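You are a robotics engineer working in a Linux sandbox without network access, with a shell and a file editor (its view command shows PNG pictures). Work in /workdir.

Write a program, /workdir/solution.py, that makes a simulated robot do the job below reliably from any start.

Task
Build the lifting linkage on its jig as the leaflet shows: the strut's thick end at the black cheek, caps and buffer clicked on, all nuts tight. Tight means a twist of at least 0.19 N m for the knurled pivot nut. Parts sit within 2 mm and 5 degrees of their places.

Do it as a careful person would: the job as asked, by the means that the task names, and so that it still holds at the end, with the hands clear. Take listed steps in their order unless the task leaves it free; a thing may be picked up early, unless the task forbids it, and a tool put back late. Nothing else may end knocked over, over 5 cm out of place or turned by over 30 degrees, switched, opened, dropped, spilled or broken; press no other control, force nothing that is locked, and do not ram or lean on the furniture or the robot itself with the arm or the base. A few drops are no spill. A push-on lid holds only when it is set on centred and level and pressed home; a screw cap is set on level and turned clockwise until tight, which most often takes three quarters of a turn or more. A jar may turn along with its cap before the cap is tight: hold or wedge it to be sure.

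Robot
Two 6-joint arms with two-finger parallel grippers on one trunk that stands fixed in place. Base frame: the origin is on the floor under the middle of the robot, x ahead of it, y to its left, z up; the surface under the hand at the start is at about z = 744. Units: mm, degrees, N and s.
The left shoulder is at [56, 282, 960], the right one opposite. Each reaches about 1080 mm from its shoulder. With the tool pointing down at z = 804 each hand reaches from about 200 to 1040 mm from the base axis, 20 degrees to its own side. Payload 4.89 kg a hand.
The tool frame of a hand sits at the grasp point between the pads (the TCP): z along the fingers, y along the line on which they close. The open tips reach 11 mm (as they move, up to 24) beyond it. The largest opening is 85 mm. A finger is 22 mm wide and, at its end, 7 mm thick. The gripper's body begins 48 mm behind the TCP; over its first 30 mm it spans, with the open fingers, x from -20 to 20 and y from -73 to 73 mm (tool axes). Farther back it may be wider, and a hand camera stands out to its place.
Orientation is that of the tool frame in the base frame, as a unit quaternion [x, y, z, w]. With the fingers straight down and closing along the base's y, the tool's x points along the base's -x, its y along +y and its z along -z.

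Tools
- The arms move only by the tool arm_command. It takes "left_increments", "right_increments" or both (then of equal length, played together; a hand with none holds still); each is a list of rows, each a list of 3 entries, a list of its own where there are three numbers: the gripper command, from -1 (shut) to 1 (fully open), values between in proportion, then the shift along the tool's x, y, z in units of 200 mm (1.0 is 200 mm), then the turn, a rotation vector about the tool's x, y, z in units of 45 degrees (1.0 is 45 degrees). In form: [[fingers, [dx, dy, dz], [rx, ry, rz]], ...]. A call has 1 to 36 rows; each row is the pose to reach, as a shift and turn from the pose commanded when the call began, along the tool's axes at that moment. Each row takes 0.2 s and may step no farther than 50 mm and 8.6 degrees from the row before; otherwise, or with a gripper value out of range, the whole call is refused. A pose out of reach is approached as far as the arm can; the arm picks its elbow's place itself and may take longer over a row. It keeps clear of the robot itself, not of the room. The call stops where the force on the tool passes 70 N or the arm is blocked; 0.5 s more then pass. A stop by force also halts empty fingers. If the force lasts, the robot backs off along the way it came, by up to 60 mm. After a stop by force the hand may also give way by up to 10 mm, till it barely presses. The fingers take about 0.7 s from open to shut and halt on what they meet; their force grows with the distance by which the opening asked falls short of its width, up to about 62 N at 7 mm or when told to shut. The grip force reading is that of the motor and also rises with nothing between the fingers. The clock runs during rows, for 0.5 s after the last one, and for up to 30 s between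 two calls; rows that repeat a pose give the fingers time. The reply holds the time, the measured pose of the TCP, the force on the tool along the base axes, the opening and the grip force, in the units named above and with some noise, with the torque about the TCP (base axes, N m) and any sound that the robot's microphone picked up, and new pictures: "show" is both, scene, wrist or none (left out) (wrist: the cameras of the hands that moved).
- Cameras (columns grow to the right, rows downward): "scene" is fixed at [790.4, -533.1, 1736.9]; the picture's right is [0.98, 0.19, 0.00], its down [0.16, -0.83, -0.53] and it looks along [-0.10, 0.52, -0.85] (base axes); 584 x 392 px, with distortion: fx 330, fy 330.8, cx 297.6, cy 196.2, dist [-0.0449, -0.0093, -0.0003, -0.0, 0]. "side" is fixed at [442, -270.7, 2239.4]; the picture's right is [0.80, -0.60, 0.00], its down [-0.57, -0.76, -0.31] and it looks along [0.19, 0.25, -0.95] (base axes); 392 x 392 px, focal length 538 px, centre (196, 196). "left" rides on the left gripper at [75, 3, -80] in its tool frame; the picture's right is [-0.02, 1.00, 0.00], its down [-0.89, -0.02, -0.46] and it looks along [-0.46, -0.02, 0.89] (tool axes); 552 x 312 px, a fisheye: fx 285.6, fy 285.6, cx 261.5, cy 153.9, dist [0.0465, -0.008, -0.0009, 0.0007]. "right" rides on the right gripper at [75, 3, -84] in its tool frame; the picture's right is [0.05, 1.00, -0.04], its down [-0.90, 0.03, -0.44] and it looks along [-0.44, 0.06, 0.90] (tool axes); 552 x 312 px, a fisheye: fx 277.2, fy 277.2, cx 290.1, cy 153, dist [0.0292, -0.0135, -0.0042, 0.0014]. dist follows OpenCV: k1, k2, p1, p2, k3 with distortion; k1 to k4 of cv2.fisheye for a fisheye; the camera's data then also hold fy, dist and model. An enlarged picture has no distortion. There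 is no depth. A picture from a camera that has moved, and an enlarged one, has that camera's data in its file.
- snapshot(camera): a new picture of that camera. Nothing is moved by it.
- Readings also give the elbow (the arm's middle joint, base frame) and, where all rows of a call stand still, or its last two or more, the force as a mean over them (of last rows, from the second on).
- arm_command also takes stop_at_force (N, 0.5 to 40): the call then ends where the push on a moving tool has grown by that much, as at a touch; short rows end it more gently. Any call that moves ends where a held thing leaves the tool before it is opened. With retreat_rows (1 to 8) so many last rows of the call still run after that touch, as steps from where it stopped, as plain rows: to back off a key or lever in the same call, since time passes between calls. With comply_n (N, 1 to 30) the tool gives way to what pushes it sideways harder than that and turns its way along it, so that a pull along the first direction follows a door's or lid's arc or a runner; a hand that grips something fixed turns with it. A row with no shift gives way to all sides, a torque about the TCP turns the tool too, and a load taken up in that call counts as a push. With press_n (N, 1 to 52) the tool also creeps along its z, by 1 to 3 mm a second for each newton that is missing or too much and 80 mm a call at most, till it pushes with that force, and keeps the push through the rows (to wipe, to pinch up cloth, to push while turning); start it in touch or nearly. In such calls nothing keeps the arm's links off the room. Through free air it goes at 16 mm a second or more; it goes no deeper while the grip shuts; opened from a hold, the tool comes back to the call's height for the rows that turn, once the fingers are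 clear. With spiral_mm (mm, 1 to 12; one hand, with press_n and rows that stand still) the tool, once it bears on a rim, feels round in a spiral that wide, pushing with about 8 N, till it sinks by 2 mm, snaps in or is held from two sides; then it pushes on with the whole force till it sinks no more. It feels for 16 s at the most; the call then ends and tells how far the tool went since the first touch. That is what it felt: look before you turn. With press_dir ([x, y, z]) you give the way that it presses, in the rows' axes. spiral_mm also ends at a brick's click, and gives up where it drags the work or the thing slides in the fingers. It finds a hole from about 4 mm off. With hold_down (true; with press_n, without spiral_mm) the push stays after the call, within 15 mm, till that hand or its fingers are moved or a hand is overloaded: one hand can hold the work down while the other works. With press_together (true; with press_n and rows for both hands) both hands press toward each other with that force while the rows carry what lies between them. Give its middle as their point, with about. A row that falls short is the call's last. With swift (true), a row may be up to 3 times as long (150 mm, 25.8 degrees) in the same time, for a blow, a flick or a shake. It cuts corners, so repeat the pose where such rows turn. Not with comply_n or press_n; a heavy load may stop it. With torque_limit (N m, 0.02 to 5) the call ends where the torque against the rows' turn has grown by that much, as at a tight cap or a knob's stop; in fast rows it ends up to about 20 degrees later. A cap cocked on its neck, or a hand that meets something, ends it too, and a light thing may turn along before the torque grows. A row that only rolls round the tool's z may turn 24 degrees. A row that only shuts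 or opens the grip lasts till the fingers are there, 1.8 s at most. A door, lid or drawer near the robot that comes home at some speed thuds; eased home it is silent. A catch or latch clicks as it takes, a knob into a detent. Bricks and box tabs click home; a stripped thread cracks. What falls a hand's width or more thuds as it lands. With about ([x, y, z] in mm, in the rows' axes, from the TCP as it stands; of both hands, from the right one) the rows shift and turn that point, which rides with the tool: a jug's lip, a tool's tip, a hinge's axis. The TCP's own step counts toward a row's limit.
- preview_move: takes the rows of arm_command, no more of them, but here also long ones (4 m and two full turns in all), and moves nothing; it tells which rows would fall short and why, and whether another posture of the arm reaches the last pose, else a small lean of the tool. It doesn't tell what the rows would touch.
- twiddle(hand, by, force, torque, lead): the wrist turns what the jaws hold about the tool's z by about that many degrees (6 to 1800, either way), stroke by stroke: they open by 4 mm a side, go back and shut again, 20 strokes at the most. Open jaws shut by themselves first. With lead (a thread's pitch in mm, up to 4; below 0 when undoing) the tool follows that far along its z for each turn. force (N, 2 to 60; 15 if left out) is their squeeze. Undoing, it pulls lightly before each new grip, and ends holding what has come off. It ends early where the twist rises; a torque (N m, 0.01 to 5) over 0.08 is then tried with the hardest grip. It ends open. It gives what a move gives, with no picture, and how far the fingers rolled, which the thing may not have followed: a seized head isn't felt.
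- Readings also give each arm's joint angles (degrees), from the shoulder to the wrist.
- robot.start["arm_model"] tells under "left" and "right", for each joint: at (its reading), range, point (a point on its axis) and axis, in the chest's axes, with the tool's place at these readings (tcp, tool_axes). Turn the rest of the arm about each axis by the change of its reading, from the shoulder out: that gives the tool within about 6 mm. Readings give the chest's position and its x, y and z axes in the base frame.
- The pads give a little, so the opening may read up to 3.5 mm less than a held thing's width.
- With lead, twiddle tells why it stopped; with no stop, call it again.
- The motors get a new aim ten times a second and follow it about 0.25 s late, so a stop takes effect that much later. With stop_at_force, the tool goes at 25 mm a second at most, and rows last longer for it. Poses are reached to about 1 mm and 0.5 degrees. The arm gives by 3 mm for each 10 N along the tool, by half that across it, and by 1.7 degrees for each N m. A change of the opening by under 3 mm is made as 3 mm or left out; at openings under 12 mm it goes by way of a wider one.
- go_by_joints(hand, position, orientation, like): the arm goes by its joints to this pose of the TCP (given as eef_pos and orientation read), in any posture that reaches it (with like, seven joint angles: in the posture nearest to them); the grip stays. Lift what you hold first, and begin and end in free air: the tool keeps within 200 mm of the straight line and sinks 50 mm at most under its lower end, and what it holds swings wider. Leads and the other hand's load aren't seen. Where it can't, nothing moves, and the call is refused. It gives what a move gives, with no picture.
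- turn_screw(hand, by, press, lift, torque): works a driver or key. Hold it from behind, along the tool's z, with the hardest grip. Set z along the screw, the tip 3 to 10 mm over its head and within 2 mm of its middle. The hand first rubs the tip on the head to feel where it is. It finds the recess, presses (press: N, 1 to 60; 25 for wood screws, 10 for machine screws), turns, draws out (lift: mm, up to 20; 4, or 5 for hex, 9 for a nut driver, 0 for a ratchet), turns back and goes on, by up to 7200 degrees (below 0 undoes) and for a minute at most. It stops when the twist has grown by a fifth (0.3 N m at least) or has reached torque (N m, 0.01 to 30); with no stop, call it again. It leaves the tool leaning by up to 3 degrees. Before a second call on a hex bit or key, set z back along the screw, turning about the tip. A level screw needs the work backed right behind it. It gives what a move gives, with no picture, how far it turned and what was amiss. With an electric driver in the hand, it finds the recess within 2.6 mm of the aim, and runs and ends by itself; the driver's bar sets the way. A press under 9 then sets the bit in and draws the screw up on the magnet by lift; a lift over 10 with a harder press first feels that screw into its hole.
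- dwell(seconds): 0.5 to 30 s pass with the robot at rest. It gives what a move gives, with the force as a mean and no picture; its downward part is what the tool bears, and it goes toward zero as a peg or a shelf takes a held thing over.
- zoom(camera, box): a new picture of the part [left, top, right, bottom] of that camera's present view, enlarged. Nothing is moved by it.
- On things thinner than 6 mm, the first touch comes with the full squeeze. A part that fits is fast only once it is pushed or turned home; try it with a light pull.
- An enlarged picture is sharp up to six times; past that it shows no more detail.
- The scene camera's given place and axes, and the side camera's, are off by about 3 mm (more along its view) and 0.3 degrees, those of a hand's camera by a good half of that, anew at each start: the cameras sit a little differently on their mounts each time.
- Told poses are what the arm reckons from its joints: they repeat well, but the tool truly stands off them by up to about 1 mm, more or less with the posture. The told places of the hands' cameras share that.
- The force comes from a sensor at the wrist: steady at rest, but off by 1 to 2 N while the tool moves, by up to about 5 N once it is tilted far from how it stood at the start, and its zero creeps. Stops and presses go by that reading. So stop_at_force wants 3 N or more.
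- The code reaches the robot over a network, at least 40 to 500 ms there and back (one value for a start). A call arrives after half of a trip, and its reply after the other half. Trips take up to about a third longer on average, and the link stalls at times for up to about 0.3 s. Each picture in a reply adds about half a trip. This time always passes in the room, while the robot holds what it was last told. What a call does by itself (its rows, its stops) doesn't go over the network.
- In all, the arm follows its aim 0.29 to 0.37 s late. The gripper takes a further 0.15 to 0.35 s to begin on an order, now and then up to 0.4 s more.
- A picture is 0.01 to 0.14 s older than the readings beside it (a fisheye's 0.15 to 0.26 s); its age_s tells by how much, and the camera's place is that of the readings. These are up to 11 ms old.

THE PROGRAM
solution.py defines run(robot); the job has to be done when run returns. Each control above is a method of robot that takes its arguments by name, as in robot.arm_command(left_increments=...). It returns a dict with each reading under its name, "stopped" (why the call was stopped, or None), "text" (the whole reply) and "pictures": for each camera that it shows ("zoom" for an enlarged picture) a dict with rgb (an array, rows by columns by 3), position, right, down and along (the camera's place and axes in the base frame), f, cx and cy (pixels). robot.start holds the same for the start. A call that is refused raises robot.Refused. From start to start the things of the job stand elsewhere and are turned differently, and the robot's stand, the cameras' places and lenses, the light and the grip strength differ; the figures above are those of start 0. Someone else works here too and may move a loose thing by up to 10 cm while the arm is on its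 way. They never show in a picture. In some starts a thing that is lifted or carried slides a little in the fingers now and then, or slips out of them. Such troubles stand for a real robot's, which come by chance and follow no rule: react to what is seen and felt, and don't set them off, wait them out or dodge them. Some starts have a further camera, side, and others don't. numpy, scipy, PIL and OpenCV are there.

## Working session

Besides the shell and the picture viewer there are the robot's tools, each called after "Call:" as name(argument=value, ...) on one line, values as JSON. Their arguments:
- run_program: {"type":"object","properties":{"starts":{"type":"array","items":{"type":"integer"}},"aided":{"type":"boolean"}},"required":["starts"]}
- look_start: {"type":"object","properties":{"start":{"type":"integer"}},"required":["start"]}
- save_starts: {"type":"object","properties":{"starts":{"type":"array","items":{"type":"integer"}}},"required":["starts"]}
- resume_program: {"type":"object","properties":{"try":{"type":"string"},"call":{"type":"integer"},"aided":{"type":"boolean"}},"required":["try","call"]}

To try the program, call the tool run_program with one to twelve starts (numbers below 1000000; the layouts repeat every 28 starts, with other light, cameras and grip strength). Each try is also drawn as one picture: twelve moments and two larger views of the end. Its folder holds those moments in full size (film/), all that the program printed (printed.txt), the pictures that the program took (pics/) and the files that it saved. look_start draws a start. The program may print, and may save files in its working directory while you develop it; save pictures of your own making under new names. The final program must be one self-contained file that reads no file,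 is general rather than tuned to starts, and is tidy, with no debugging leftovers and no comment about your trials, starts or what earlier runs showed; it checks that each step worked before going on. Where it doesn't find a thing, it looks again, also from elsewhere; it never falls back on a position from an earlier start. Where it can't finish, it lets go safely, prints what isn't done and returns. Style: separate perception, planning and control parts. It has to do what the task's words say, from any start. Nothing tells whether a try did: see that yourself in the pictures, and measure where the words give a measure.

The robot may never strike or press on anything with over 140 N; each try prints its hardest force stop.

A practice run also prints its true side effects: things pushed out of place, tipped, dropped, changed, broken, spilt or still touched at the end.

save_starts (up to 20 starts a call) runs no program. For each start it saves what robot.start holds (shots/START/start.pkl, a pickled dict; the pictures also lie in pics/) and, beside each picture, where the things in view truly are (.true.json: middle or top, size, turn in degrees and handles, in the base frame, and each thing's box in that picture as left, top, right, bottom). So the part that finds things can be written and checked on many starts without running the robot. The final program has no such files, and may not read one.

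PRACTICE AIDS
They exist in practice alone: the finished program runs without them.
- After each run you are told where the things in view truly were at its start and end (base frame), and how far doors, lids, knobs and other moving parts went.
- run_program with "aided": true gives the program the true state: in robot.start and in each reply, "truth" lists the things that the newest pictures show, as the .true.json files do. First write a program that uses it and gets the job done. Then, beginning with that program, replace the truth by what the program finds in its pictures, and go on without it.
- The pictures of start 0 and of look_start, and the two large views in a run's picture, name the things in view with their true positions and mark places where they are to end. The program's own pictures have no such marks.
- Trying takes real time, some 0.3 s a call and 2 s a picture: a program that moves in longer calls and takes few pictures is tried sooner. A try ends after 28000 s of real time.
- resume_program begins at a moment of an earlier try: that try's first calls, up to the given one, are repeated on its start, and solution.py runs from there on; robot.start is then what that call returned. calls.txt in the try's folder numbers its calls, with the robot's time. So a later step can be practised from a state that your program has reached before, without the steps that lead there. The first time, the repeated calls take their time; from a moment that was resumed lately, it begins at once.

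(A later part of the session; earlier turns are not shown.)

```bash
cd /workdir && wc -l dev/src/*.py && cat dev/src/45_planner.py
```

```text
   191 dev/src/10_geometry.py
   303 dev/src/20_models.py
   317 dev/src/30_perception.py
   130 dev/src/35_survey.py
   202 dev/src/37_scene.py
    90 dev/src/40_reach.py
   308 dev/src/45_planner.py
   133 dev/src/50_control.py
   309 dev/src/55_fitter.py
   238 dev/src/60_job.py
  2221 total
@dataclass
class Leg:
    """One carry: a hand takes a part by a grasp and brings it to its seat or to a stop on the way."""
    part: Part
    side: str
    grasp: Grasp
    taken_as: np.ndarray            # the symmetry under which the part is taken
    goal: np.ndarray                # the pose to which the part, taken so, is brought
    is_last: bool
    cost: float


class Planner:
    """Chooses hands, grasps, stops and ways that are within reach and clear of other things."""

    STOP_COST = 12.0

    def __init__(self, scene, reaches):
        self.scene, self.reaches = scene, reaches

    def _hold_cost(self, side, tool, grasp, others, most_lean):
        lean = np.degrees(np.arccos(np.clip(-tool[2, 2], -1, 1)))
        if lean > most_lean or tool[0, 0] > 0.7:
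            return np.inf
        spare = self.reaches[side].spare(hovering(tool))
        if spare < 5:
            return np.inf
        points = carry(tool, grasp.points)
        gaps = others.distance(np.vstack([points, points + 5 * UP, points + 14 * UP]))
        if gaps.min() < 0.4 or self.scene.over_ground(points).min() < -1:
            return np.inf
        beside = gaps[len(points):]
        return (lean / 8 + (lean / 14) ** 2 + 1.5 * (1 + tool[0, 0]) ** 2 + 40 / spare + grasp.cost / 2
                + 12 * np.exp(-beside.min() / 1.5) + 0.05 * np.exp(-beside / 6).sum())

    def _costs(self, part, pose, most_lean=52.0):
        """For each hand, grasp and symmetry, the cost of holding the part at this pose."""
        kind = part.kind
        others = (self.scene.solids(without=part) + self.scene.felt).near(place_of(pose), 130)
        return np.array([[self._hold_cost(side, pose @ symmetry @ grasp.tool, grasp, others, most_lean)
                          for symmetry in kind.symmetries]
                         for side, grasp in product(self.reaches, kind.grasps)])

    def _stops(self, part, toward, on_jig):
        """Poses in which the part can be set down: some between the arms, some on its way to a point."""
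        scene, kind = self.scene, part.kind
        others, stops = scene.solids(without=part), []
        headings = [0] if kind.is_round else [heading(part.pose), heading(scene.jig), heading(scene.jig) + 90]
        places = carry(scene.jig, lattice(np.r_[-600:601:20], np.r_[-320:161:20], [0]))
        shared = np.array([min(toward[0], 700), 0, toward[2]])
        lying = [raised(turn(x=roll), -carry(turn(x=roll), kind.skin)[:, 2].min()) for roll in kind.rolls]
        for aim, angle in product((shared, (place_of(part.pose) + toward) / 2), headings):
            chosen = []
            for x, y, _ in places[norm((places - aim) * (1, 1.5, 0), axis=1).argsort()]:
                if len(chosen) * len(headings) >= 5:
                    break
                spot = shift(x, y) @ turn(z=angle)
                floor = scene.floor_under(carry(spot, kind.footing))
                taken = any(norm(place_of(other)[:2] - (x, y)) < 50 for other in chosen)
                if taken or floor is None or floor > scene.bench and not on_jig:
                    continue
                points = carry(raised(spot, floor - kind.skin[:, 2].min()), kind.skin)
                points[:, 2] = points[:, 2].clip(floor + 9)
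                if others.distance(points).min() > 8 and scene.over_ground(points).min() > 0:
                    chosen.append(raised(spot, floor))
            stops += chosen
        return [stop @ pose for stop, pose in product(stops, lying)]

    def next_leg(self, part, goal):
        """The first carry of the cheapest way to the goal; without a goal, to the bare bench."""
        kind = part.kind
        if part.is_toppled:
            return self._righting_leg(part)
        here = self._costs(part, part.pose)
        ends, there = [], []
        if goal is not None:
            ends, there = [goal], [self._costs(part, goal, 25.0 if kind is NUT else 52.0)]
        if not there or (here.min(1) + there[0].min(1)).min() > here.min() + there[0].min() + self.STOP_COST:
            stops = self._stops(part, place_of(part.pose if goal is None else goal), goal is not None)
            ends += stops
            there += [self._costs(part, stop) for stop in stops]
        if not ends:
            return None
        holding = np.min(there, axis=2)
        onward = np.zeros(len(ends))
        if goal is not None:
            onward[1:] = np.inf
            for _ in range(3):
                to_go = (holding + onward[:, None]).min(0)
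                onward[1:] = (holding[1:] + to_go).min(1) + self.STOP_COST
        totals = here.min(1) + holding + onward[:, None]
        end, hold = np.unravel_index(totals.argmin(), totals.shape)
        if np.isinf(totals[end, hold]):
            return None
        side, grasp = list(product(self.reaches, kind.grasps))[hold]
        return Leg(part, side, grasp, kind.symmetries[here[hold].argmin()],
                   ends[end] @ kind.symmetries[there[end][hold].argmin()],
                   goal is not None and end == 0, totals[end, hold])

    def best_leg(self, parts, goal=None):
        """The next carry of the one among these parts that is easiest to bring to the goal."""
        legs = filter(None, (self.next_leg(part, goal) for part in parts))
        return min(legs, key=lambda leg: leg.cost + norm(place_of(leg.goal) - leg.part.middle) / 120,
                   default=None)

    def _toppled_grasps(self, part):
        """Grasps of a round part that lies on its side or its head: across it, or by its two ends."""
        kind, width, axis = part.kind, part.kind.grasps[0].width, part.pose[:3, 2]
        waist = lattice([0], [0], np.arange(0, 26, 0.5))
        waist = waist[abs(kind.solids.distance(waist + (width / 2, 0, 0))) < 0.2]
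        yaws = np.degrees(np.arctan2(axis[1], axis[0])) + np.arange(0, 360, 20 if axis[2] < -0.99 else 180)
        foot, fingers = shift(*part.middle[:2], part.points[:, 2].min()), finger_points(width + 2)
        slack = 7 + (2 * kind.radius - width if axis[2] < -0.5 else 0)
        for yaw, pitch, aside, height in product(yaws, range(-36, 55, 9), range(-9, 10, 3), (1.5, 5, 11)):
            tool = (inv(part.pose) @ foot @ turn(z=yaw)
                    @ tool_pose((aside, 0, height + 11 * abs(np.sin(np.radians(pitch)))), 0, pitch)
                    @ shift(z=-tip_reach(width)))
            x, _, z = carry(inv(tool), waist).T
            covered = np.sum((abs(x) < 10.5) & (z < tip_reach(width) - 0.5)) / 2
            if covered >= 3 and kind.solids.distance(carry(tool, fingers)).min() > 0.9:
                yield Grasp(tool, width, 60 / covered, slack)
        length, (x, y, _) = kind.edges[:, 2].max(), part.pose[2, :3]
        for depth in (4, -width / 6):
            yield from grasps((0, 0, length / 2), length, -99, (-90, 90), (0, 20), depth, 20 - depth,
                              turn(z=np.degrees(np.arctan2(y, x))) @ turn(y=90))

    def _open_spots(self, part):
        """Three places on the bench with much room around them, not too far from this part."""
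        scene, spots = self.scene, []
        places = lattice(np.r_[480:821:20], np.r_[-640:641:20], [scene.bench])
        merit = (sample(scene.free_room(part), places[:, :2] - scene.corner).clip(0, 90)
                 - norm(places - part.middle, axis=1) / 12)
        for _ in range(3):
            spots.append(places[merit.argmax()])
            merit[norm(places - spots[-1], axis=1) < 50] = -np.inf
        return spots

    def _righting_leg(self, part):
        """A carry that turns a part from its head on to its side, or from its side on to its foot."""
        scene, best = self.scene, None
        wanted, leeway = (0, 8) if tilt_of(part.pose) < 135 else (90, 3)
        others, plain = scene.solids(without=part) + scene.felt, part.kind.grasps[0]
        spots, holds = self._open_spots(part), list(self._toppled_grasps(part))

        def cost_of(side, tool, grasp):
            return self._hold_cost(side, tool, grasp, others.near(place_of(tool), 130), 55)

        for side in self.reaches:
            ends = []
            for pitch in (-38, -30, -20, 0, 20, 30, 38, 46, 54):
                tools = [tool_pose(spot, yaw, pitch) for spot in spots for yaw in range(-90, 91, 30)]
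                tools = [raised(tool, scene.bench + 1 - carry(tool, plain.points)[:, 2].min())
                         for tool in tools]
                ends.append(min(((cost_of(side, tool, plain), tool) for tool in tools), key=itemgetter(0)))
            for grasp in holds:
                taking = cost_of(side, part.pose @ grasp.tool, grasp)
                for setting, tool in ends if np.isfinite(taking) else ():
                    goal = tool @ inv(grasp.tool)
                    fall = carry(goal, part.kind.skin)[:, 2].min() - scene.bench
                    cost = (taking + setting + self.STOP_COST + max(fall, 0) ** 2 / 4
                            + ((tilt_of(goal) - wanted) / leeway) ** 2)
                    if cost < (best.cost if best else np.inf):
                        best = Leg(part, side, grasp, np.eye(4), raised(goal, max(-fall, 0)), False, cost)
        return best

    def push(self, part, point, opening):
        """The hand and the tool pose that bear on just this point of a part, be it with the fingertips' edge."""
        others = self.scene.solids(without=part).near(point, 130)
        tools = [tool_pose(point, yaw, pitch) @ shift(10 * np.sign(pitch), 0, -tip_reach(opening))
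                 for yaw in range(0, 360, 15) for pitch in (0, -8, 8, -16, 16)]
        touch = Grasp(np.eye(4), opening, 0.0)
        cost, side, tool = min(((self._hold_cost(side, raised(tool, 1), touch, others, 90), side, tool)
                                for side, tool in product(self.reaches, tools)), key=itemgetter(0))
        return (side, tool) if np.isfinite(cost) else None

    def stroke(self, side, part, pose, grasp):
        """The angles between which a hand can turn a nut that it holds at this pose."""
        others = self.scene.solids(without=part).near(place_of(pose), 130)

        def farthest(way):
            for angle in range(5, 180, 5):
                tool = pose @ turn(z=way * angle) @ grasp.tool
                if tool[0, 0] > 0.35 or np.isinf(self._hold_cost(side, tool, grasp, others, 90)):
                    break
            return way * (angle - 5)

        first, last = farthest(1), farthest(-1)
        excess = max(first - last - 176, 0) / 2
        return first - excess, last + excess

    def way_out(self, part, tool, grasp):
        """The level shift after which the held part can rise without catching on another thing."""
        others = self.scene.solids(without=part).near(place_of(part.pose), part.kind.radius + 60)
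        points = np.vstack([part.points, carry(tool, finger_points(grasp.width))]) + 1.5 * UP
        allowed = others.distance(points).clip(None, 2.5) - 0.7

        def overlap(slide):
            steps = [slide / 2] + [slide + height * UP for height in range(0, 41, 4)]
            return max((allowed - others.distance(points + step)).max() for step in steps)

        stay = np.zeros(3)
        if overlap(stay) <= 0:
            return stay
        return min([stay, *slides((6, 12, 20, 30, 45))],
                   key=lambda slide: max(overlap(slide), 0) + norm(slide) / 40)

    def drag(self, part):
        """A hand, its pose on top of a part that no grasp gets at, and a shift that draws it into the open."""
        scene = self.scene
        touch = self.push(part, np.r_[part.middle[:2], part.points[:, 2].max()], 0)
        if touch is None:
            return None
        side, tool = touch
        others = scene.solids(without=part).near(part.middle, part.kind.radius + 100)
        points = np.vstack([part.points, carry(tool, finger_points(0))]) + 3 * UP
        allowed = others.distance(points).clip(None, 2.5) - 0.7

        def is_open(slide):
            return (all((others.distance(points + share * slide) > allowed).all() for share in np.r_[0.1:1:10j])
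                    and sample(scene.leeway, (part.points + slide)[:, :2] - scene.corner).min() > 15
                    and self.reaches[side].spare(hovering(moved(tool, slide))) > 5)

        def closeness(slide):
            return np.exp(-others.distance(points + slide) / 15).mean() + norm(slide) / 2000

        slide = min(filter(is_open, slides((15, 25, 40, 60))), key=closeness, default=None)
        return None if slide is None else (side, tool, slide)

    def roll(self, strut):
        """A hand, its pose on the strut's barrel, and a shift that rolls the eyes more nearly level."""
        scene, touch = self.scene, Grasp(np.eye(4), 0, 0.0)
        level = shift(*strut.middle) @ turn(z=heading(strut.pose))
        others = scene.solids(without=strut).near(strut.middle, 200)
        above = carry(level, (-45, 0, BARREL_RADIUS + tip_reach(0)))

        def slant(angle):
            return 90 - abs(90 - tilt_of(strut.pose @ turn(x=angle)))

        angles = [angle for angle in range(-110, 111, 5) if slant(angle) < slant(0) - 12]
        for angle in sorted(angles, key=lambda angle: slant(angle) + abs(angle) / 20):
            way = -BARREL_RADIUS * np.radians(angle) * level[:3, 1]
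            floor = scene.floor_under(carry(level, STRUT.footing) + way)
            if (floor is None or strut.middle[2] > floor + BARREL_RADIUS + 2.5
                    or others.distance(strut.points + way + 4 * UP).min() < 2):
                continue
            tools = [tool_pose(above - way / 2, heading(level) + yaw) for yaw in (-90, 90)]
            cost, side, tool = min(((self._hold_cost(side, tool, touch, others, 90)
                                     + self._hold_cost(side, moved(tool, 2 * way), touch, others, 90), side, tool)
                                    for side, tool in product(self.reaches, tools)), key=itemgetter(0))
            if np.isfinite(cost):
                return side, tool, 2 * way
        return None

    def route(self, side, start, end):
        """Corners of a way for an empty hand, above all parts and round taller things."""
        points = finger_points(50)[::3]
        hang = max(pose[2, 3] - carry(pose, points)[:, 2].min() for pose in (start, end))
        level = self.scene.jig[2, 3] + 70 + hang
        above = [raised(pose, max(0.0, level - pose[2, 3])) for pose in (start, end)]

        def fault(corners):
            path = path_through(corners, 30)
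            return (sum(self.scene.over_ground(carry(pose, points)).min() < 10 for pose in path)
                    + sum(self.reaches[side].spare(pose) < 0 for pose in path))

        options = [above]
        for back in (40, 80, 140, 200) if fault(above) else ():
            options.append([above[0], *(moved(pose, (-back, 0, 0)) for pose in above), above[1]])
        return [*min(options, key=fault), end]

    def _bends(self, side, start, end, toll):
        """The tool poses at the bends of the cheapest way over this map of costs."""
        ends = np.array([place_of(start), place_of(end)])
        spans = [np.arange(low - 120, high + 121, 35) for low, high in np.sort(ends[:, :2], axis=0).T]
        middle = raised(between(start, end, 0.5), 40)
        places = [place for place in lattice(*spans, [middle[2, 3]])
                  if self.reaches[side].spare(moved(middle, place - place_of(middle))) > 25]
        nodes = np.vstack([ends, *places])[:, :2] - self.scene.corner
        nodes = nodes[(np.arange(len(nodes)) < 2) | (sample(self.scene.room, nodes) > 10)]
        ways = nodes - nodes[:, None]
        costs = sum(sample(toll, nodes[:, None] + share * ways) for share in np.arange(0.5, 32) / 32)
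        before = dijkstra(costs * norm(ways, axis=2) + 100, indices=1, return_predecessors=True)[1]
        chain = [0]
        while before[chain[-1]] >= 0:
            chain.append(before[chain[-1]])
        gone = np.cumsum(norm(np.diff(nodes[chain], axis=0), axis=1))
        bends = [between(start, end, length / gone[-1]) for length in gone[:-1]]
        for bend, node in zip(bends, chain[1:]):
            bend[:2, 3] = nodes[node] + self.scene.corner
        return bends

    def carrying_route(self, side, start, end, part, hold):
        """A way to above the end that keeps the held part low, and off other things as far as it can."""
        scene, kind = self.scene, part.kind
        heights = scene.heights(part)
        toll = (1 + 3 * np.exp(-scene.free_room(part) / 20) + 40 * np.exp(-scene.leeway.clip(0) / 35)
                + cv2.GaussianBlur(heights, (0, 0), 8 + kind.radius / 8) / 6)
        bends = self._bends(side, start, end, toll) if kind.radius < 100 else []
        path = [start, start, *path_through([start, *bends, end], 22)]
        clear = np.maximum(cv2.dilate(heights, np.ones((21, 21))) + 10 + kind.radius / 12, 31)
        points = np.vstack([finger_points(50)[::2], carry(hold, kind.skin)])
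        levels = []
        for pose in path:
            x, y, z = carry(pose, points).T
            levels.append(pose[2, 3] + (sample(clear, np.c_[x, y] - scene.corner) + scene.bench - z).max())
        levels[-1] = max(levels[-1], end[2, 3])
        levels = ndimage.grey_dilation(levels, structure=[-36, -18, 0, 0, 0, -18, -36])
        return [raised(pose, level - pose[2, 3]) for pose, level in zip(path, levels)]
```

```bash
cd /workdir && cat dev/src/60_job.py
```

```text
# ======================================================================================
# The job
# ======================================================================================

class Job:
    def __init__(self, robot):
        self.hands = {side: Hand(robot, side) for side in ("left", "right")}
        self.todo = leaflet()
        self.scene = self.planner = self.at_work = None
        self.fitters = {}
        self.camera_heights = cycle((1190, 1160, 1220))

    def call_on(self, side):
        """Takes the other hand out of the way of this one."""
        for hand in self.hands.values():
            rest = tool_pose((420, hand.sign * 560, 1090))
            if hand.side != side and norm(place_of(hand.pose) - place_of(rest)) > 20:
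                hand.move(raised(hand.pose, 30), moved(hand.pose, (-60, 0, 70)), rest)
        self.at_work = side
        return self.hands.get(side)

    def overview(self):
        """Views of the whole bench, each time from another height."""
        views, height = [], next(self.camera_heights)
        for side in self.hands:
            hand = self.call_on(side)
            hand.asked_opening = FULL_OPENING
            for x, pitch, ys in ((540, 18, (550, 330, 110)), (710, 8, (110, 330, 550))):
                for y in ys:
                    tool = tool_pose((0, 0, 0), pitch=pitch)
                    hand.move(moved(tool, (x, hand.sign * y, height) - place_of(tool @ hand.camera.mount)), rest=2)
                    views.append(hand.look_ahead())
        return views

    def view_jig(self, side, jig):
        """Views of the jig from several sides, by which to calibrate this hand's camera."""
        hand, views = self.call_on(side), []
        end = np.sign(jig[1, 0]) * hand.sign
        pocket, middle = shift(end * POCKET_X), shift(end * 50, -20)
        for spot, yaw, most_pitch in ((pocket, 0, 15), (pocket, -70, 0), (pocket, 0, -20),
                                      (pocket, 70, 0), (middle, 0, 0)):
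            if tools := hand.reach.viewpoints(hand.camera.mount, place_of(jig @ spot), 260, yaw, most_pitch):
                hand.move(tools[0], rest=2)
                views.append(hand.look(carry(jig @ spot, lattice((-80, 0, 80), (-80, 0, 80), [0]))))
        return views

    def touch_jig(self, side):
        """The height at which this hand feels a bare spot of the jig, if it reaches one."""
        hand, scene = self.call_on(side), self.scene
        spots = carry(scene.jig, lattice((-185, -75, -40, 0, 40, 75, 185), (0, -35, 35), [tip_reach(0)]))
        things = JIG_GUIDES.at(scene.jig) + union(part.solids for part in scene.parts)
        tools = [tool for tool in map(tool_pose, spots[norm(spots - place_of(scene.jig), axis=1).argsort()])
                 if things.distance(carry(tool, finger_points(0))).min() > 10]
        tool = max(tools, key=lambda tool: min(hand.reach.spare(raised(tool, 80)), 120), default=None)
        if tool is None or hand.reach.spare(raised(tool, 80)) < 5:
            return None
        hand.asked_opening = 0
        hand.go(raised(tool, 75), raised(tool, 20))
        if not hand.feel(raised(tool, -8), 4):
            raise Trouble("the jig is not felt where it was seen")
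        hand.press(3)
        height = hand.pose[2, 3] - tip_reach(0)
        hand.go(raised(tool, 80))
        return height if abs(height - scene.jig[2, 3]) < 4 else None

    def prepare(self):
        """Finds the jig and the parts, and calibrates both hands on the jig."""
        for _ in range(3):
            overview = self.overview()
            if (jig := Survey(overview).find_jig((742, 758))) is None:
                continue
            views = {side: self.view_jig(side, jig) for side in reversed(self.hands)}
            jigs = {side: calibrate(hand.camera, views[side], jig) for side, hand in self.hands.items()}
            if all(found is not None for found in jigs.values()):
                break
        else:
            raise Trouble("the jig is not found")
        for side, hand in self.hands.items():
            balance_white(hand.camera, views[side], jigs[side])
        self.scene = Scene(midway(*jigs.values()), Survey(overview))
        for side, hand in self.hands.items():
            felt = calibrate(hand.camera, views[side], jigs[side], self.touch_jig(side))
            jigs[side] = jigs[side] if felt is None else felt
        survey = Survey(overview)
        self.scene = Scene(midway(*jigs.values()), survey)
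        self.planner = Planner(self.scene, {side: hand.reach for side, hand in self.hands.items()})
        self.fitters = {side: Fitter(hand, self.scene, self.planner, jigs[side])
                        for side, hand in self.hands.items()}
        for kind in KINDS:
            for _ in range(self.scene.missing(kind)):
                self.look_for(kind, survey)
        self.scene.map_bench(survey)

    def nearest_fitter(self, place):
        spare = {side: hand.reach.spare(tool_pose((max(place[0], 520), place[1], 900)))
                 for side, hand in self.hands.items()}
        side = self.at_work if spare.get(self.at_work, 0) > 100 else max(spare, key=spare.get)
        self.call_on(side)
        return self.fitters[side]

    def look_for(self, kind, survey):
        """Looks closely at the places where this survey suggests a lost part, till it is found."""
        for pose in self.scene.suspects(survey, kind)[:4]:
            views = self.nearest_fitter(place_of(pose)).inspect(Part(kind, pose))
            if self.scene.confirm(Part(kind, pose), views):
                return

    def find_anew(self, part):
        """Searches around a part whose place is in doubt, for it and for what it may have knocked aside."""
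        place = part.middle
        survey = Survey(self.nearest_fitter(place).look_around(place), place[:2] - 280, (560, 560))
        self.scene.parts.remove(part)
        knocked = self.scene.gone_from(survey, place)
        for other in knocked:
            self.scene.parts.remove(other)
        for lost in (part, *knocked):
            self.look_for(lost.kind, survey)

    def advance(self, seat):
        """Takes the next step toward filling this seat."""
        scene, planner, kind = self.scene, self.planner, seat.kind
        if scene.missing(kind):
            survey = Survey(self.overview())
            self.look_for(kind, survey)
            scene.map_bench(survey)
        goal, in_the_way = scene.jig @ seat.pose, scene.in_the_way_of(seat)
        parts = in_the_way or scene.loose(kind)
        if len(in_the_way) > 1 or in_the_way and parts[0].kind is not kind:
            leg = planner.best_leg(parts)
        elif in_the_way and parts[0].is_over(goal) and kind is not NUT:
            parts[0].pose, parts[0].seat = goal, seat
            return self.push_down(parts[0])
        else:
            leg = planner.best_leg(parts, goal)
            if kind is STRUT and parts and not (leg and leg.is_last) and (roll := planner.roll(parts[0])):
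                return self.drag(parts[0], *roll)
        leg = leg or planner.best_leg(scene.crowding(parts) if parts else scene.lying_high())
        if leg:
            return self.carry(leg, seat)
        scene.felt = Solids()
        for part in parts:
            if drag := planner.drag(part):
                return self.drag(part, *drag)
        raise Trouble(f"no {kind.name} is found within reach")

    def drag(self, part, side, tool, slide):
        self.call_on(side)
        self.fitters[side].drag(tool, slide)
        self.find_anew(part)

    def carry(self, leg, seat):
        self.call_on(leg.side)
        fitter, part = self.fitters[leg.side], leg.part
        build_in = fitter.screw_on if part.kind is NUT else fitter.put_on
        try:
            if not fitter.pick(leg):
                return
            if not leg.is_last:
                fitter.lift()
                fitter.set_down(leg.goal)
            elif build_in(leg, seat) and fitter.looks_seated(part):
                return
        except Trouble:
            self.recover(part, fitter)
            raise
        if part.seat:
            self.push_down(part)
        elif tilt_of(part.pose) > 3:
            self.find_anew(part)

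    def push_down(self, part):
        """Pushes on each end of a part with the fingertips, and so feels and hears whether it is home."""
        for _ in range(3):
            gaps = []
            for *point, opening in part.kind.pushes:
                if push := self.planner.push(part, carry(part.pose, point), opening):
                    side, tool = push
                    self.call_on(side)
                    gaps.append(self.fitters[side].push(part, tool, opening))
            if gaps and min(gaps) < -min(part.seat.entry / 3, 4):
                self.find_anew(part)
                raise Trouble(f"the {part.kind.name} is not in its seat")
            is_down = max(gaps, default=np.inf) < 1.5
            if is_down and (part.has_clicked or not part.seat.clicks):
                return
        if not is_down:
            raise Trouble(f"the {part.kind.name} does not go right down")
        print(f"The {part.seat} is right down, but was not heard to click.")

    def recover(self, part, fitter):
        """Frees the hand, and finds anew a part whose place is in doubt."""
        hand = fitter.hand
        if fitter.is_holding and part.seat is None:
            with suppress(Trouble):
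                hand.go(raised(hand.pose, 40), stride=10)
                fitter.set_down(part.pose)
        if fitter.part is not None:
            fitter.give_up()
        if part.seat is None:
            self.find_anew(part)

    def build(self, seat):
        trouble = Trouble("there is no way to its seat")
        for _ in range(20):
            try:
                self.advance(seat)
            except Trouble as error:
                trouble = error
                print(f"Setback with the {seat}: {trouble}.")
                if self.scene.is_filled(seat) or any(fitter.part for fitter in self.fitters.values()):
                    break
            if self.scene.is_filled(seat):
                return
        raise trouble

    def withdraw(self):
        """Leaves both hands empty and well clear of the work."""
        for fitter in self.fitters.values():
            if fitter.part is not None:
                with suppress(Trouble):
                    fitter.give_up()
        with suppress(Trouble):
            self.call_on(None)

    def run(self):
        try:
            self.prepare()
            while self.todo:
                self.build(self.todo[0])
                self.todo.pop(0)
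            print("The linkage is built.")
        except Exception as trouble:    # whatever the cause, the hands still have to let go
            print(f"Stopped: {trouble}. Not done: {', '.join(map(str, self.todo))}.")
        self.withdraw()


def run(robot):
    Job(robot).run()
```

```bash
cd /workdir && cat dev/src/55_fitter.py dev/src/50_control.py
```

```text
SNUG, TIGHT, AMPLY_TIGHT = 0.1, 0.21, 0.3                   # twists of a nut, in N m
TIGHTENING_STEPS = 16 * (1.5,) + 8 * (3,) + 8 * (9,)        # the longer ones serve pads that slip


class Fitter:
    """One hand at work: it looks at parts, takes them, carries them and puts them in place."""

    def __init__(self, hand, scene, planner, jig):
        self.hand, self.scene, self.planner = hand, scene, planner
        self.jig = jig                  # where this arm's own readings put the jig
        self.part = self.grasp = None
        self.hold = None                # the pose of the held part in the tool frame

    def can_go(self, tool):
        """Whether the open hand reaches this pose and touches nothing there."""
        points = carry(tool, finger_points(FULL_OPENING))
        return min(self.hand.reach.spare(tool), self.scene.over_ground(points).min(),
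                   self.scene.solids().distance(points).min()) > 10

    def travel(self, tool):
        self.hand.go(*self.planner.route(self.hand.side, self.hand.pose, tool))

    def bring_over(self, pose):
        """Carries the held part to this pose, or as low over it as is clear."""
        hand = self.hand
        hand.go(*self.planner.carrying_route(hand.side, hand.pose, self.holding_at(pose), self.part, self.hold),
                stride=30)

    def viewpoint(self, tool):
        """A pose above this one from which both ends of a long part are in view."""
        tool = raised(tool, 135) @ shift(90)
        while not self.can_go(tool) and tool[0, 3] > 450:
            tool = moved(tool, (-10, 0, 0))
        return tool

    def look_around(self, place):
        """Wide views of the bench around this place."""
        hand, views = self.hand, []
        hand.asked_opening = FULL_OPENING
        for aside in ((-90, -70, 0), (-90, 70, 0), (20, 0, 0)):
            tool = tool_pose(np.add((max(place[0], 520), place[1], self.scene.bench + 300), aside), pitch=12)
            while not self.can_go(tool) and tool[0, 3] > 450:
                tool = moved(tool, (-10, 5 * hand.sign, 0)) @ turn(y=-1)
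            self.travel(tool)
            views.append(hand.look_ahead())
        return views

    def inspect(self, part):
        """Views of a supposed part from several sides."""
        hand, views, size = self.hand, [], part.kind.radius + 14
        hand.asked_opening = FULL_OPENING
        for yaws in ((-80, -55, -30), (0,), (80, 55, 30)):
            tools = [tool for yaw in yaws
                     for tool in hand.reach.viewpoints(hand.camera.mount, part.middle, 175 + 1.1 * size, yaw)
                     if self.can_go(tool)]
            if tools:
                self.travel(tools[0])
                views.append(hand.look(part.middle + lattice((-size, size), (-size, size), [0])))
        return views

    def locate(self, part, views, reach):
        """Corrects a part's pose from a new look at it, together with the earlier views."""
        kind, newest = part.kind, self.hand.look_over(part.points)
        axes = turn(z=heading(part.pose))[:3, :3]
        others = self.scene.solids(without=part).near(place_of(part.pose), 200)
        if kind is STRUT and not views:
            shaft = Matcher(newest, STRUT_SHAFT, part.pose, others + part.solids).search(
                level_shifts(reach), (3, 3, 0.5, 0, 0.3, 2), axes).pose
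            part.pose, reach = rolled_as_seen(newest, shaft, others), 2
        freedom = ((3, 3, 0.7, 0, 0, 0) if kind.is_round else (3, 3, 2, 10, 1, 2) if kind is STRUT
                   else (3, 3, 1.5, 0.5, 0.5, 2))
        views += newest
        screens = others + part.solids
        pose = Matcher(views, kind.edges_in(part.pose), part.pose, screens).search(
            level_shifts(reach), freedom, axes).pose
        check = Matcher(newest, kind.landmarks(pose), pose, screens).refine(pose, (1, 1, 1, 0, 0, 0))
        if check.support < kind.least_close_support:
            raise Trouble(f"the {kind.name} is not where it was seen")
        part.pose = pose

    def pick(self, leg):
        """Shuts the fingers on a part; returns False if a closer look calls for another grasp."""
        hand, part, grasp = self.hand, leg.part, leg.grasp
        part.pose = part.pose @ leg.taken_as
        hand.asked_opening = FULL_OPENING
        views = []
        if part.kind.radius > 100:
            self.travel(self.viewpoint(raised(part.pose @ grasp.tool, 35)))
            planned = part.pose
            self.locate(part, views, 6)
            if norm(turn_of(inv(planned) @ part.pose)) > 5:
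                return False
        hand.asked_opening = grasp.opening
        self.travel(hovering(part.pose @ grasp.tool))
        self.locate(part, views, 6)
        hand.go(backed_off(part.pose @ grasp.tool, 22), stride=15)
        self.locate(part, views, 2)
        if hand.feel(part.pose @ grasp.tool, 6):
            self.scene.felt += finger_solids(grasp.opening).near((0, 0, 20), grasp.opening / 2).at(hand.pose)
            raise Trouble("the fingers met something")
        hand.set_fingers(0)
        self.part, self.grasp, self.hold = part, grasp, inv(hand.pose) @ part.pose
        self.check_hold()
        return True

    def lift(self):
        hand = self.hand
        slide = self.planner.way_out(self.part, hand.pose, self.grasp)
        if slide.any():
            hand.feel(moved(hand.pose, slide + 1.5 * UP), 15)
        hand.go(raised(hand.pose, 25), stride=10)
        self.check_hold()

    def check_hold(self):
        """Makes sure that the part is between the fingers, and finds how it sits there."""
        hand, kind = self.hand, self.part.kind
        if not self.is_holding:
            raise Trouble(f"the {kind.name} is not in the fingers")
        views = hand.look_over(carry(hand.pose @ self.hold, kind.skin))
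        tool = views[0].tool if views else hand.pose
        pads, axes, spin = tool @ shift(z=15), tool[:3, :3], 0 if kind.is_round else 1
        on_pads = inv(pads) @ tool @ self.hold
        screens = self.scene.solids(without=self.part).near(place_of(tool), 90) + kind.solids.at(tool @ self.hold)
        matcher = Matcher(views, edges_at(on_pads, kind.edges_in(self.part.pose)), pads, screens)
        fit = matcher.refine(pads, (0.5, 1, 0, 0.5, 1, spin), axes=axes)
        if fit.seen < 35:
            return
        if kind is not BAR:         # whose ends are out of view
            slid = matcher.search(lattice(np.r_[-8:9], [0], np.r_[-4:11:2]), (3, 0.7, 3, 0.5, 5, spin),
                                  axes=axes, turns=lattice([0], np.r_[-18:19:2], [0]))
            fit = slid if slid.support > fit.support + 0.15 else fit
        if fit.support < 0.35:
            raise Trouble(f"the {kind.name} has turned in the fingers")
        self.hold = inv(tool) @ fit.pose @ on_pads

    @property
    def is_holding(self):
        return self.part is not None and -4.5 < self.hand.opening - self.grasp.width < 2

    def holding_at(self, pose):
        """The tool pose that puts the held part at this pose."""
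        return pose @ inv(self.hold)

    def gap(self, goal):
        """How far the held part is above this pose."""
        return (self.hand.pose @ self.hold)[2, 3] - goal[2, 3]

    def look_at_seat(self, seat):
        span = np.linspace(-1, 1, 9) * (seat.kind.radius + 40)
        return self.hand.look_over(carry(self.jig @ seat.pose, lattice(span, span, [0])))

    def _screens(self):
        """All that may hide a piece of the jig, where this arm finds it."""
        solids = self.scene.solids(without=self.part).near(place_of(self.jig), 220)
        solids = solids.at(self.jig @ inv(self.scene.jig))
        return solids if self.part is None else solids + self.part.kind.solids.at(self.hand.pose @ self.hold)

    def locate_jig(self, views, without=None):
        matcher = Matcher(views, self.scene.assembly_edges(without), self.jig, self._screens())
        fit = matcher.search(level_shifts(3), (1.5, 1.5, 0, 0, 0, 0.15))
        if fit.support < 0.3:
            raise Trouble("the jig does not look as it should")
        self.jig = fit.pose

    def insert(self, leg, seat):
        """Brings the held part on to its pins or into its pocket."""
        hand, on_jig = self.hand, inv(self.scene.jig) @ leg.goal
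        self.lift()
        self.bring_over(raised(self.jig @ on_jig, seat.entry + 14))
        for attempt in range(3):
            self.check_hold()
            self.locate_jig(self.look_at_seat(seat))
            if self.lower(self.jig @ on_jig, seat, feel_round=attempt > 0):
                return
            hand.go(raised(hand.pose, 30), stride=10)
        raise Trouble(f"the {seat.kind.name} does not go in")

    def lower(self, goal, seat, feel_round):
        """Lowers the held part toward this pose in its seat; tells whether it got past the rim."""
        hand, rim = self.hand, seat.entry - 2.5
        unturned = THREAD_LENGTH if seat.kind is NUT else 0.0

        def may_jump():
            """Whether it is caught so high that a firm push would end in a hard landing."""
            return seat.force == FIRM and self.gap(goal) > (rim if seat.clicks else seat.entry)

        hand.settle(self.holding_at(raised(goal, seat.entry + 3)))
        hand.heard_snap = False
        hand.feel(raised(hand.pose, unturned - self.gap(goal) - 1.5), 8)
        if not self.is_holding:
            raise Trouble(f"the {seat.kind.name} has slipped out")
        if may_jump() or feel_round and self.gap(goal) > rim:
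            hand.press(12, spiral_mm=4)
        if not may_jump() and (seat.force == FIRM or self.gap(goal) > unturned + 1):
            hand.push_home(seat.force, hand.pose[2, 3] - self.gap(goal) + unturned, till_snap=seat.clicks)
        return self.gap(goal) < rim

    def put_on(self, leg, seat):
        """Puts the held part in its seat and lets go; tells whether it was felt or heard to go home."""
        part = self.part
        self.insert(leg, seat)
        is_down = self.gap(self.jig @ seat.pose) < 2
        part.pose, part.seat = self.scene.jig @ seat.pose, seat
        self.let_go()
        part.has_clicked = self.hand.heard_snap
        return part.has_clicked if seat.clicks else is_down

    def screw_on(self, leg, seat):
        """Screws the held nut tight and lets go. If the fingers lose it, it stays on its pin to be taken anew."""
        nut, twist = self.part, 0.0
        if not nut.is_over(leg.goal):
            self.insert(leg, seat)
        with suppress(Trouble):
            twist = self.screw(self.jig @ seat.pose)
        nut.pose = raised(self.scene.jig @ seat.pose, np.clip(self.gap(self.jig @ seat.pose), 0, THREAD_LENGTH))
        nut.seat = seat if twist > SNUG else None
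        if twist > SNUG:
            print(f"The {seat} {'is' if twist >= TIGHT else 'may not be'} tight: it took {twist:.2f} N m.")
        self.let_go()
        return twist > SNUG

    def screw(self, goal):
        """Runs the held nut down with a light grip and tightens it with a hard one; returns the twist."""
        hand, grasp, gap = self.hand, self.grasp, self.gap(goal)
        nut = hand.pose @ self.hold
        home = shift(*place_of(nut)[:2], goal[2, 3]) @ turn(z=heading(nut))
        first, last = self.planner.stroke(hand.side, self.part, home, grasp)
        pace = 22.0 if grasp.tool[2, 2] < -0.999 else 12.0

        def tool_at(angle):
            return self.holding_at(raised(home, max(gap - 0.5, 0)) @ turn(z=angle))

        def sweep(opening, start, end):
            nonlocal gap
            angles = np.linspace(start, end, int(np.ceil(abs(end - start) / pace)) + 1)
            hand.asked_opening = opening
            hand.play([tool_at(angle) for angle in angles], origin=tool_at(start), swift=True)
            gap -= THREAD_PITCH * max(start - end, 0) / 360
            return hand.twist_about(place_of(home))

        angle = twist = 0.0
        while twist < TIGHT and gap > -5 and first - last > 25:
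            sweep(grasp.width - 2, angle, last)
            if hand.squeeze < 5:
                break
            idle, angle = sweep(grasp.opening, last, first), first
            if norm(place_of(hand.pose) - place_of(tool_at(first))) > 1:
                hand.go(tool_at(first))
            for step in TIGHTENING_STEPS if gap < 0 else ():
                twist, angle = max(twist, sweep(0, angle, angle - step) - idle), angle - step
                if twist > AMPLY_TIGHT or angle < (first - 11 if twist < SNUG else last + 12):
                    break
        return twist

    def looks_seated(self, part):
        hand, kind, seat = self.hand, part.kind, part.seat
        if kind.radius > 100:
            self.travel(self.viewpoint(hand.pose))
        goal = self.jig @ seat.pose
        views = hand.look_over(carry(goal, kind.skin))
        with suppress(Trouble):
            self.locate_jig(views if kind.radius > 100 else self.look_at_seat(seat), without=part)
        goal = self.jig @ seat.pose
        tilt = 0.3 if kind.is_round else 3
        fit = Matcher(views, kind.edges, goal, self._screens()).search(
            lattice([0], [0], np.arange(-1, seat.entry + 3)), (0.1, 0.1, 5, tilt, tilt, 0))
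        return fit.support > 0.5 and abs(carry(fit.pose, kind.footing) - carry(goal, kind.footing)).max() < 1.4

    def push(self, part, tool, opening):
        """Bears down on a part with the fingertips; returns how far above this tool pose they come to rest."""
        hand, seat, tool = self.hand, part.seat, self.jig @ inv(self.scene.jig) @ tool
        hand.asked_opening, hand.heard_snap = opening, part.has_clicked
        self.travel(raised(tool, seat.entry + 12))
        hand.feel(raised(tool, -1), 6)
        hand.push_home(seat.force, tool[2, 3], till_snap=seat.clicks)
        gap, part.has_clicked = hand.pose[2, 3] - tool[2, 3], hand.heard_snap
        hand.go(raised(hand.pose, 45), stride=15)
        return gap

    def drag(self, tool, slide):
        """Draws along whatever the fingertips meet at about this pose."""
        hand = self.hand
        hand.asked_opening = 0
        self.travel(raised(tool, 20))
        if hand.feel(raised(tool, -20), 5):
            hand.press(8)
            hand.feel(moved(hand.pose, slide - 2 * UP), 20)
        hand.go(raised(hand.pose, 45), stride=15)

    def set_down(self, goal):
        self.bring_over(raised(goal, 20))
        self.check_hold()
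        self.hand.feel(self.holding_at(raised(goal, -1.5)), 5)
        self.part.pose = goal
        self.let_go()

    def give_up(self):
        """Lowers what is still held on to whatever lies below, and lets go of it."""
        hand, part = self.hand, self.part
        if self.is_holding:
            hand.feel(raised(hand.pose, -150), 6)
        if part.seat is None:
            part.pose = hand.pose @ self.hold
        self.let_go()

    def let_go(self):
        self.hand.set_fingers(self.grasp.opening)
        self.part = None
        self.hand.go(backed_off(self.hand.pose, 35), stride=15)
# ======================================================================================
# Control
# ======================================================================================

class Trouble(Exception):
    """A step did not go as planned."""


class Hand:
    """One arm with its gripper and its camera."""

    def __init__(self, robot, side):
        self.robot, self.side = robot, side
        self.sign = 1 if side == "left" else -1
        self.reach = Reach(robot.start, side)
        self.reply = robot.snapshot(camera=side) | robot.start
        self.camera = HandCamera(self.reply["pictures"][side], self.pose)
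        self.asked_opening = FULL_OPENING
        self.heard_snap = False         # of a part that clicked on, and has not popped off since

    def _reading(self, name):
        return self.reply[f"{self.side}_{name}"]

    @property
    def pose(self):
        pose = shift(*self._reading("eef_pos"))
        pose[:3, :3] = Rotation.from_quat(self._reading("orientation")).as_matrix()
        return pose

    @property
    def opening(self):
        return float(self._reading("opening"))

    @property
    def squeeze(self):
        return float(self._reading("gripper_force"))

    def twist_about(self, point):
        """The torque on the tool, in N m, about the upright through this point."""
        lever = (place_of(self.pose) - point) / 1000
        return (self._reading("wrist_torque") + np.cross(lever, self._reading("contact_force")))[2]

    def play(self, poses, origin=None, **options):
        """Plays these poses as rows from the present pose; returns why the call stopped, if it did."""
        fingers = float(np.clip(2 * self.asked_opening / FULL_OPENING - 1, -1, 1))
        steps = [inv(self.pose if origin is None else origin) @ pose for pose in poses]
        rows = [[fingers, (place_of(s) / 200).round(7).tolist(), (turn_of(s) / 45).round(7).tolist()]
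                for s in steps]
        try:
            self.reply = self.robot.arm_command(**{f"{self.side}_increments": rows}, **options)
        except self.robot.Refused as refusal:
            raise Trouble(f"the {self.side} arm refused to move ({refusal})") from refusal
        sounds = self.reply["text"].partition("heard:")[2].partition("\n")[0]
        self.heard_snap = (self.heard_snap or "snap" in sounds) and "pop" not in sounds
        return self.reply["stopped"]

    def move(self, *goals, stride=42.0, rest=0, **options):
        """Goes through the goals by straight lines, so many mm a row, and rests for some rows."""
        path = [self.reach.drawn_in(pose) for pose in path_through((self.pose, *goals), stride)]
        path += path[-1:] * rest
        for rows in np.array_split(path, -(-len(path) // 36)):
            stopped = self.play(rows, **options)
            if stopped:
                return stopped
            if not options and norm(place_of(self.pose) - place_of(rows[-1])) > 6:
                return "fell short"
        return None

    def go(self, *goals, stride=42.0):
        """A move through free air."""
        stopped = self.move(*goals, stride=stride, rest=2)
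        if stopped == "fell short" and norm(place_of(self.pose) - place_of(goals[-1])) < 30:
            stopped = self.move(goals[-1], rest=2)
        if stopped:
            raise Trouble(f"the {self.side} arm was stopped ({stopped.partition(';')[0]})")

    def settle(self, goal):
        """Goes to a pose nearby, as exactly as the arm can."""
        for _ in range(3):
            self.go(goal, stride=15)
            if norm((place_of(self.pose) - place_of(goal))[:2]) < 0.35:
                break

    def feel(self, goal, force):
        """Goes slowly toward the goal; tells whether it met something."""
        return bool(self.move(goal, stride=4, stop_at_force=force))

    def press(self, force, rows=4, **options):
        """Bears straight down with this force."""
        self.play([self.pose] * rows, press_n=force, press_dir=(-self.pose[2, :3]).tolist(), **options)

    def push_home(self, force, height, till_snap=False):
        """Presses till the tool is down at this height or sinks no more, and eases off again."""
        for _ in range(4):
            before = self.pose[2, 3]
            self.press(force, 6 + int(min(max(before - height, 0), 20) / 2))
            if self.pose[2, 3] < height + 0.5 or self.pose[2, 3] > before - 0.3:
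                break
        for _ in range(3):
            if till_snap and not self.heard_snap:
                self.straighten_push()
        self.press(2)

    def straighten_push(self):
        """Gives way to the side force that comes with a push, and bears down a little harder."""
        aside = np.multiply(self._reading("contact_force"), (0.2, 0.2, 0))
        self.play([moved(self.pose, aside - 2 * UP)] * 3)

    def set_fingers(self, opening):
        self.asked_opening = opening
        self.play([self.pose] * 2)

    def look(self, points):
        """An enlarged picture of these points of the base frame."""
        area = self.camera.box_around(carry(inv(self.pose), points))
        picture = self.robot.zoom(camera=self.side, box=area)["pictures"]["zoom"]
        return View(picture, self.camera, self.opening)

    def look_ahead(self):
        """A picture of all that lies before the camera."""
        rays = [(-62, 0, 100), (62, 0, 100), (0, -70, 100), (0, 70, 100)]
        return self.look(carry(self.pose @ self.camera.mount, rays))

    def look_over(self, points):
        """Pictures of those of the points that are in view; a long thing is taken in halves."""
        local = carry(inv(self.pose @ self.camera.mount), points)
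        points = points[(abs(local[:, :2]) < local[:, 2:] * (0.7, 0.62)).all(1)]
        if len(points) < 4:
            return []
        along = carry(inv(self.pose), points)[:, 0]
        if np.ptp(along) < 190:
            return [self.look(points)]
        return [self.look(points[abs(along - end) < 110]) for end in (along.min(), along.max())]
```

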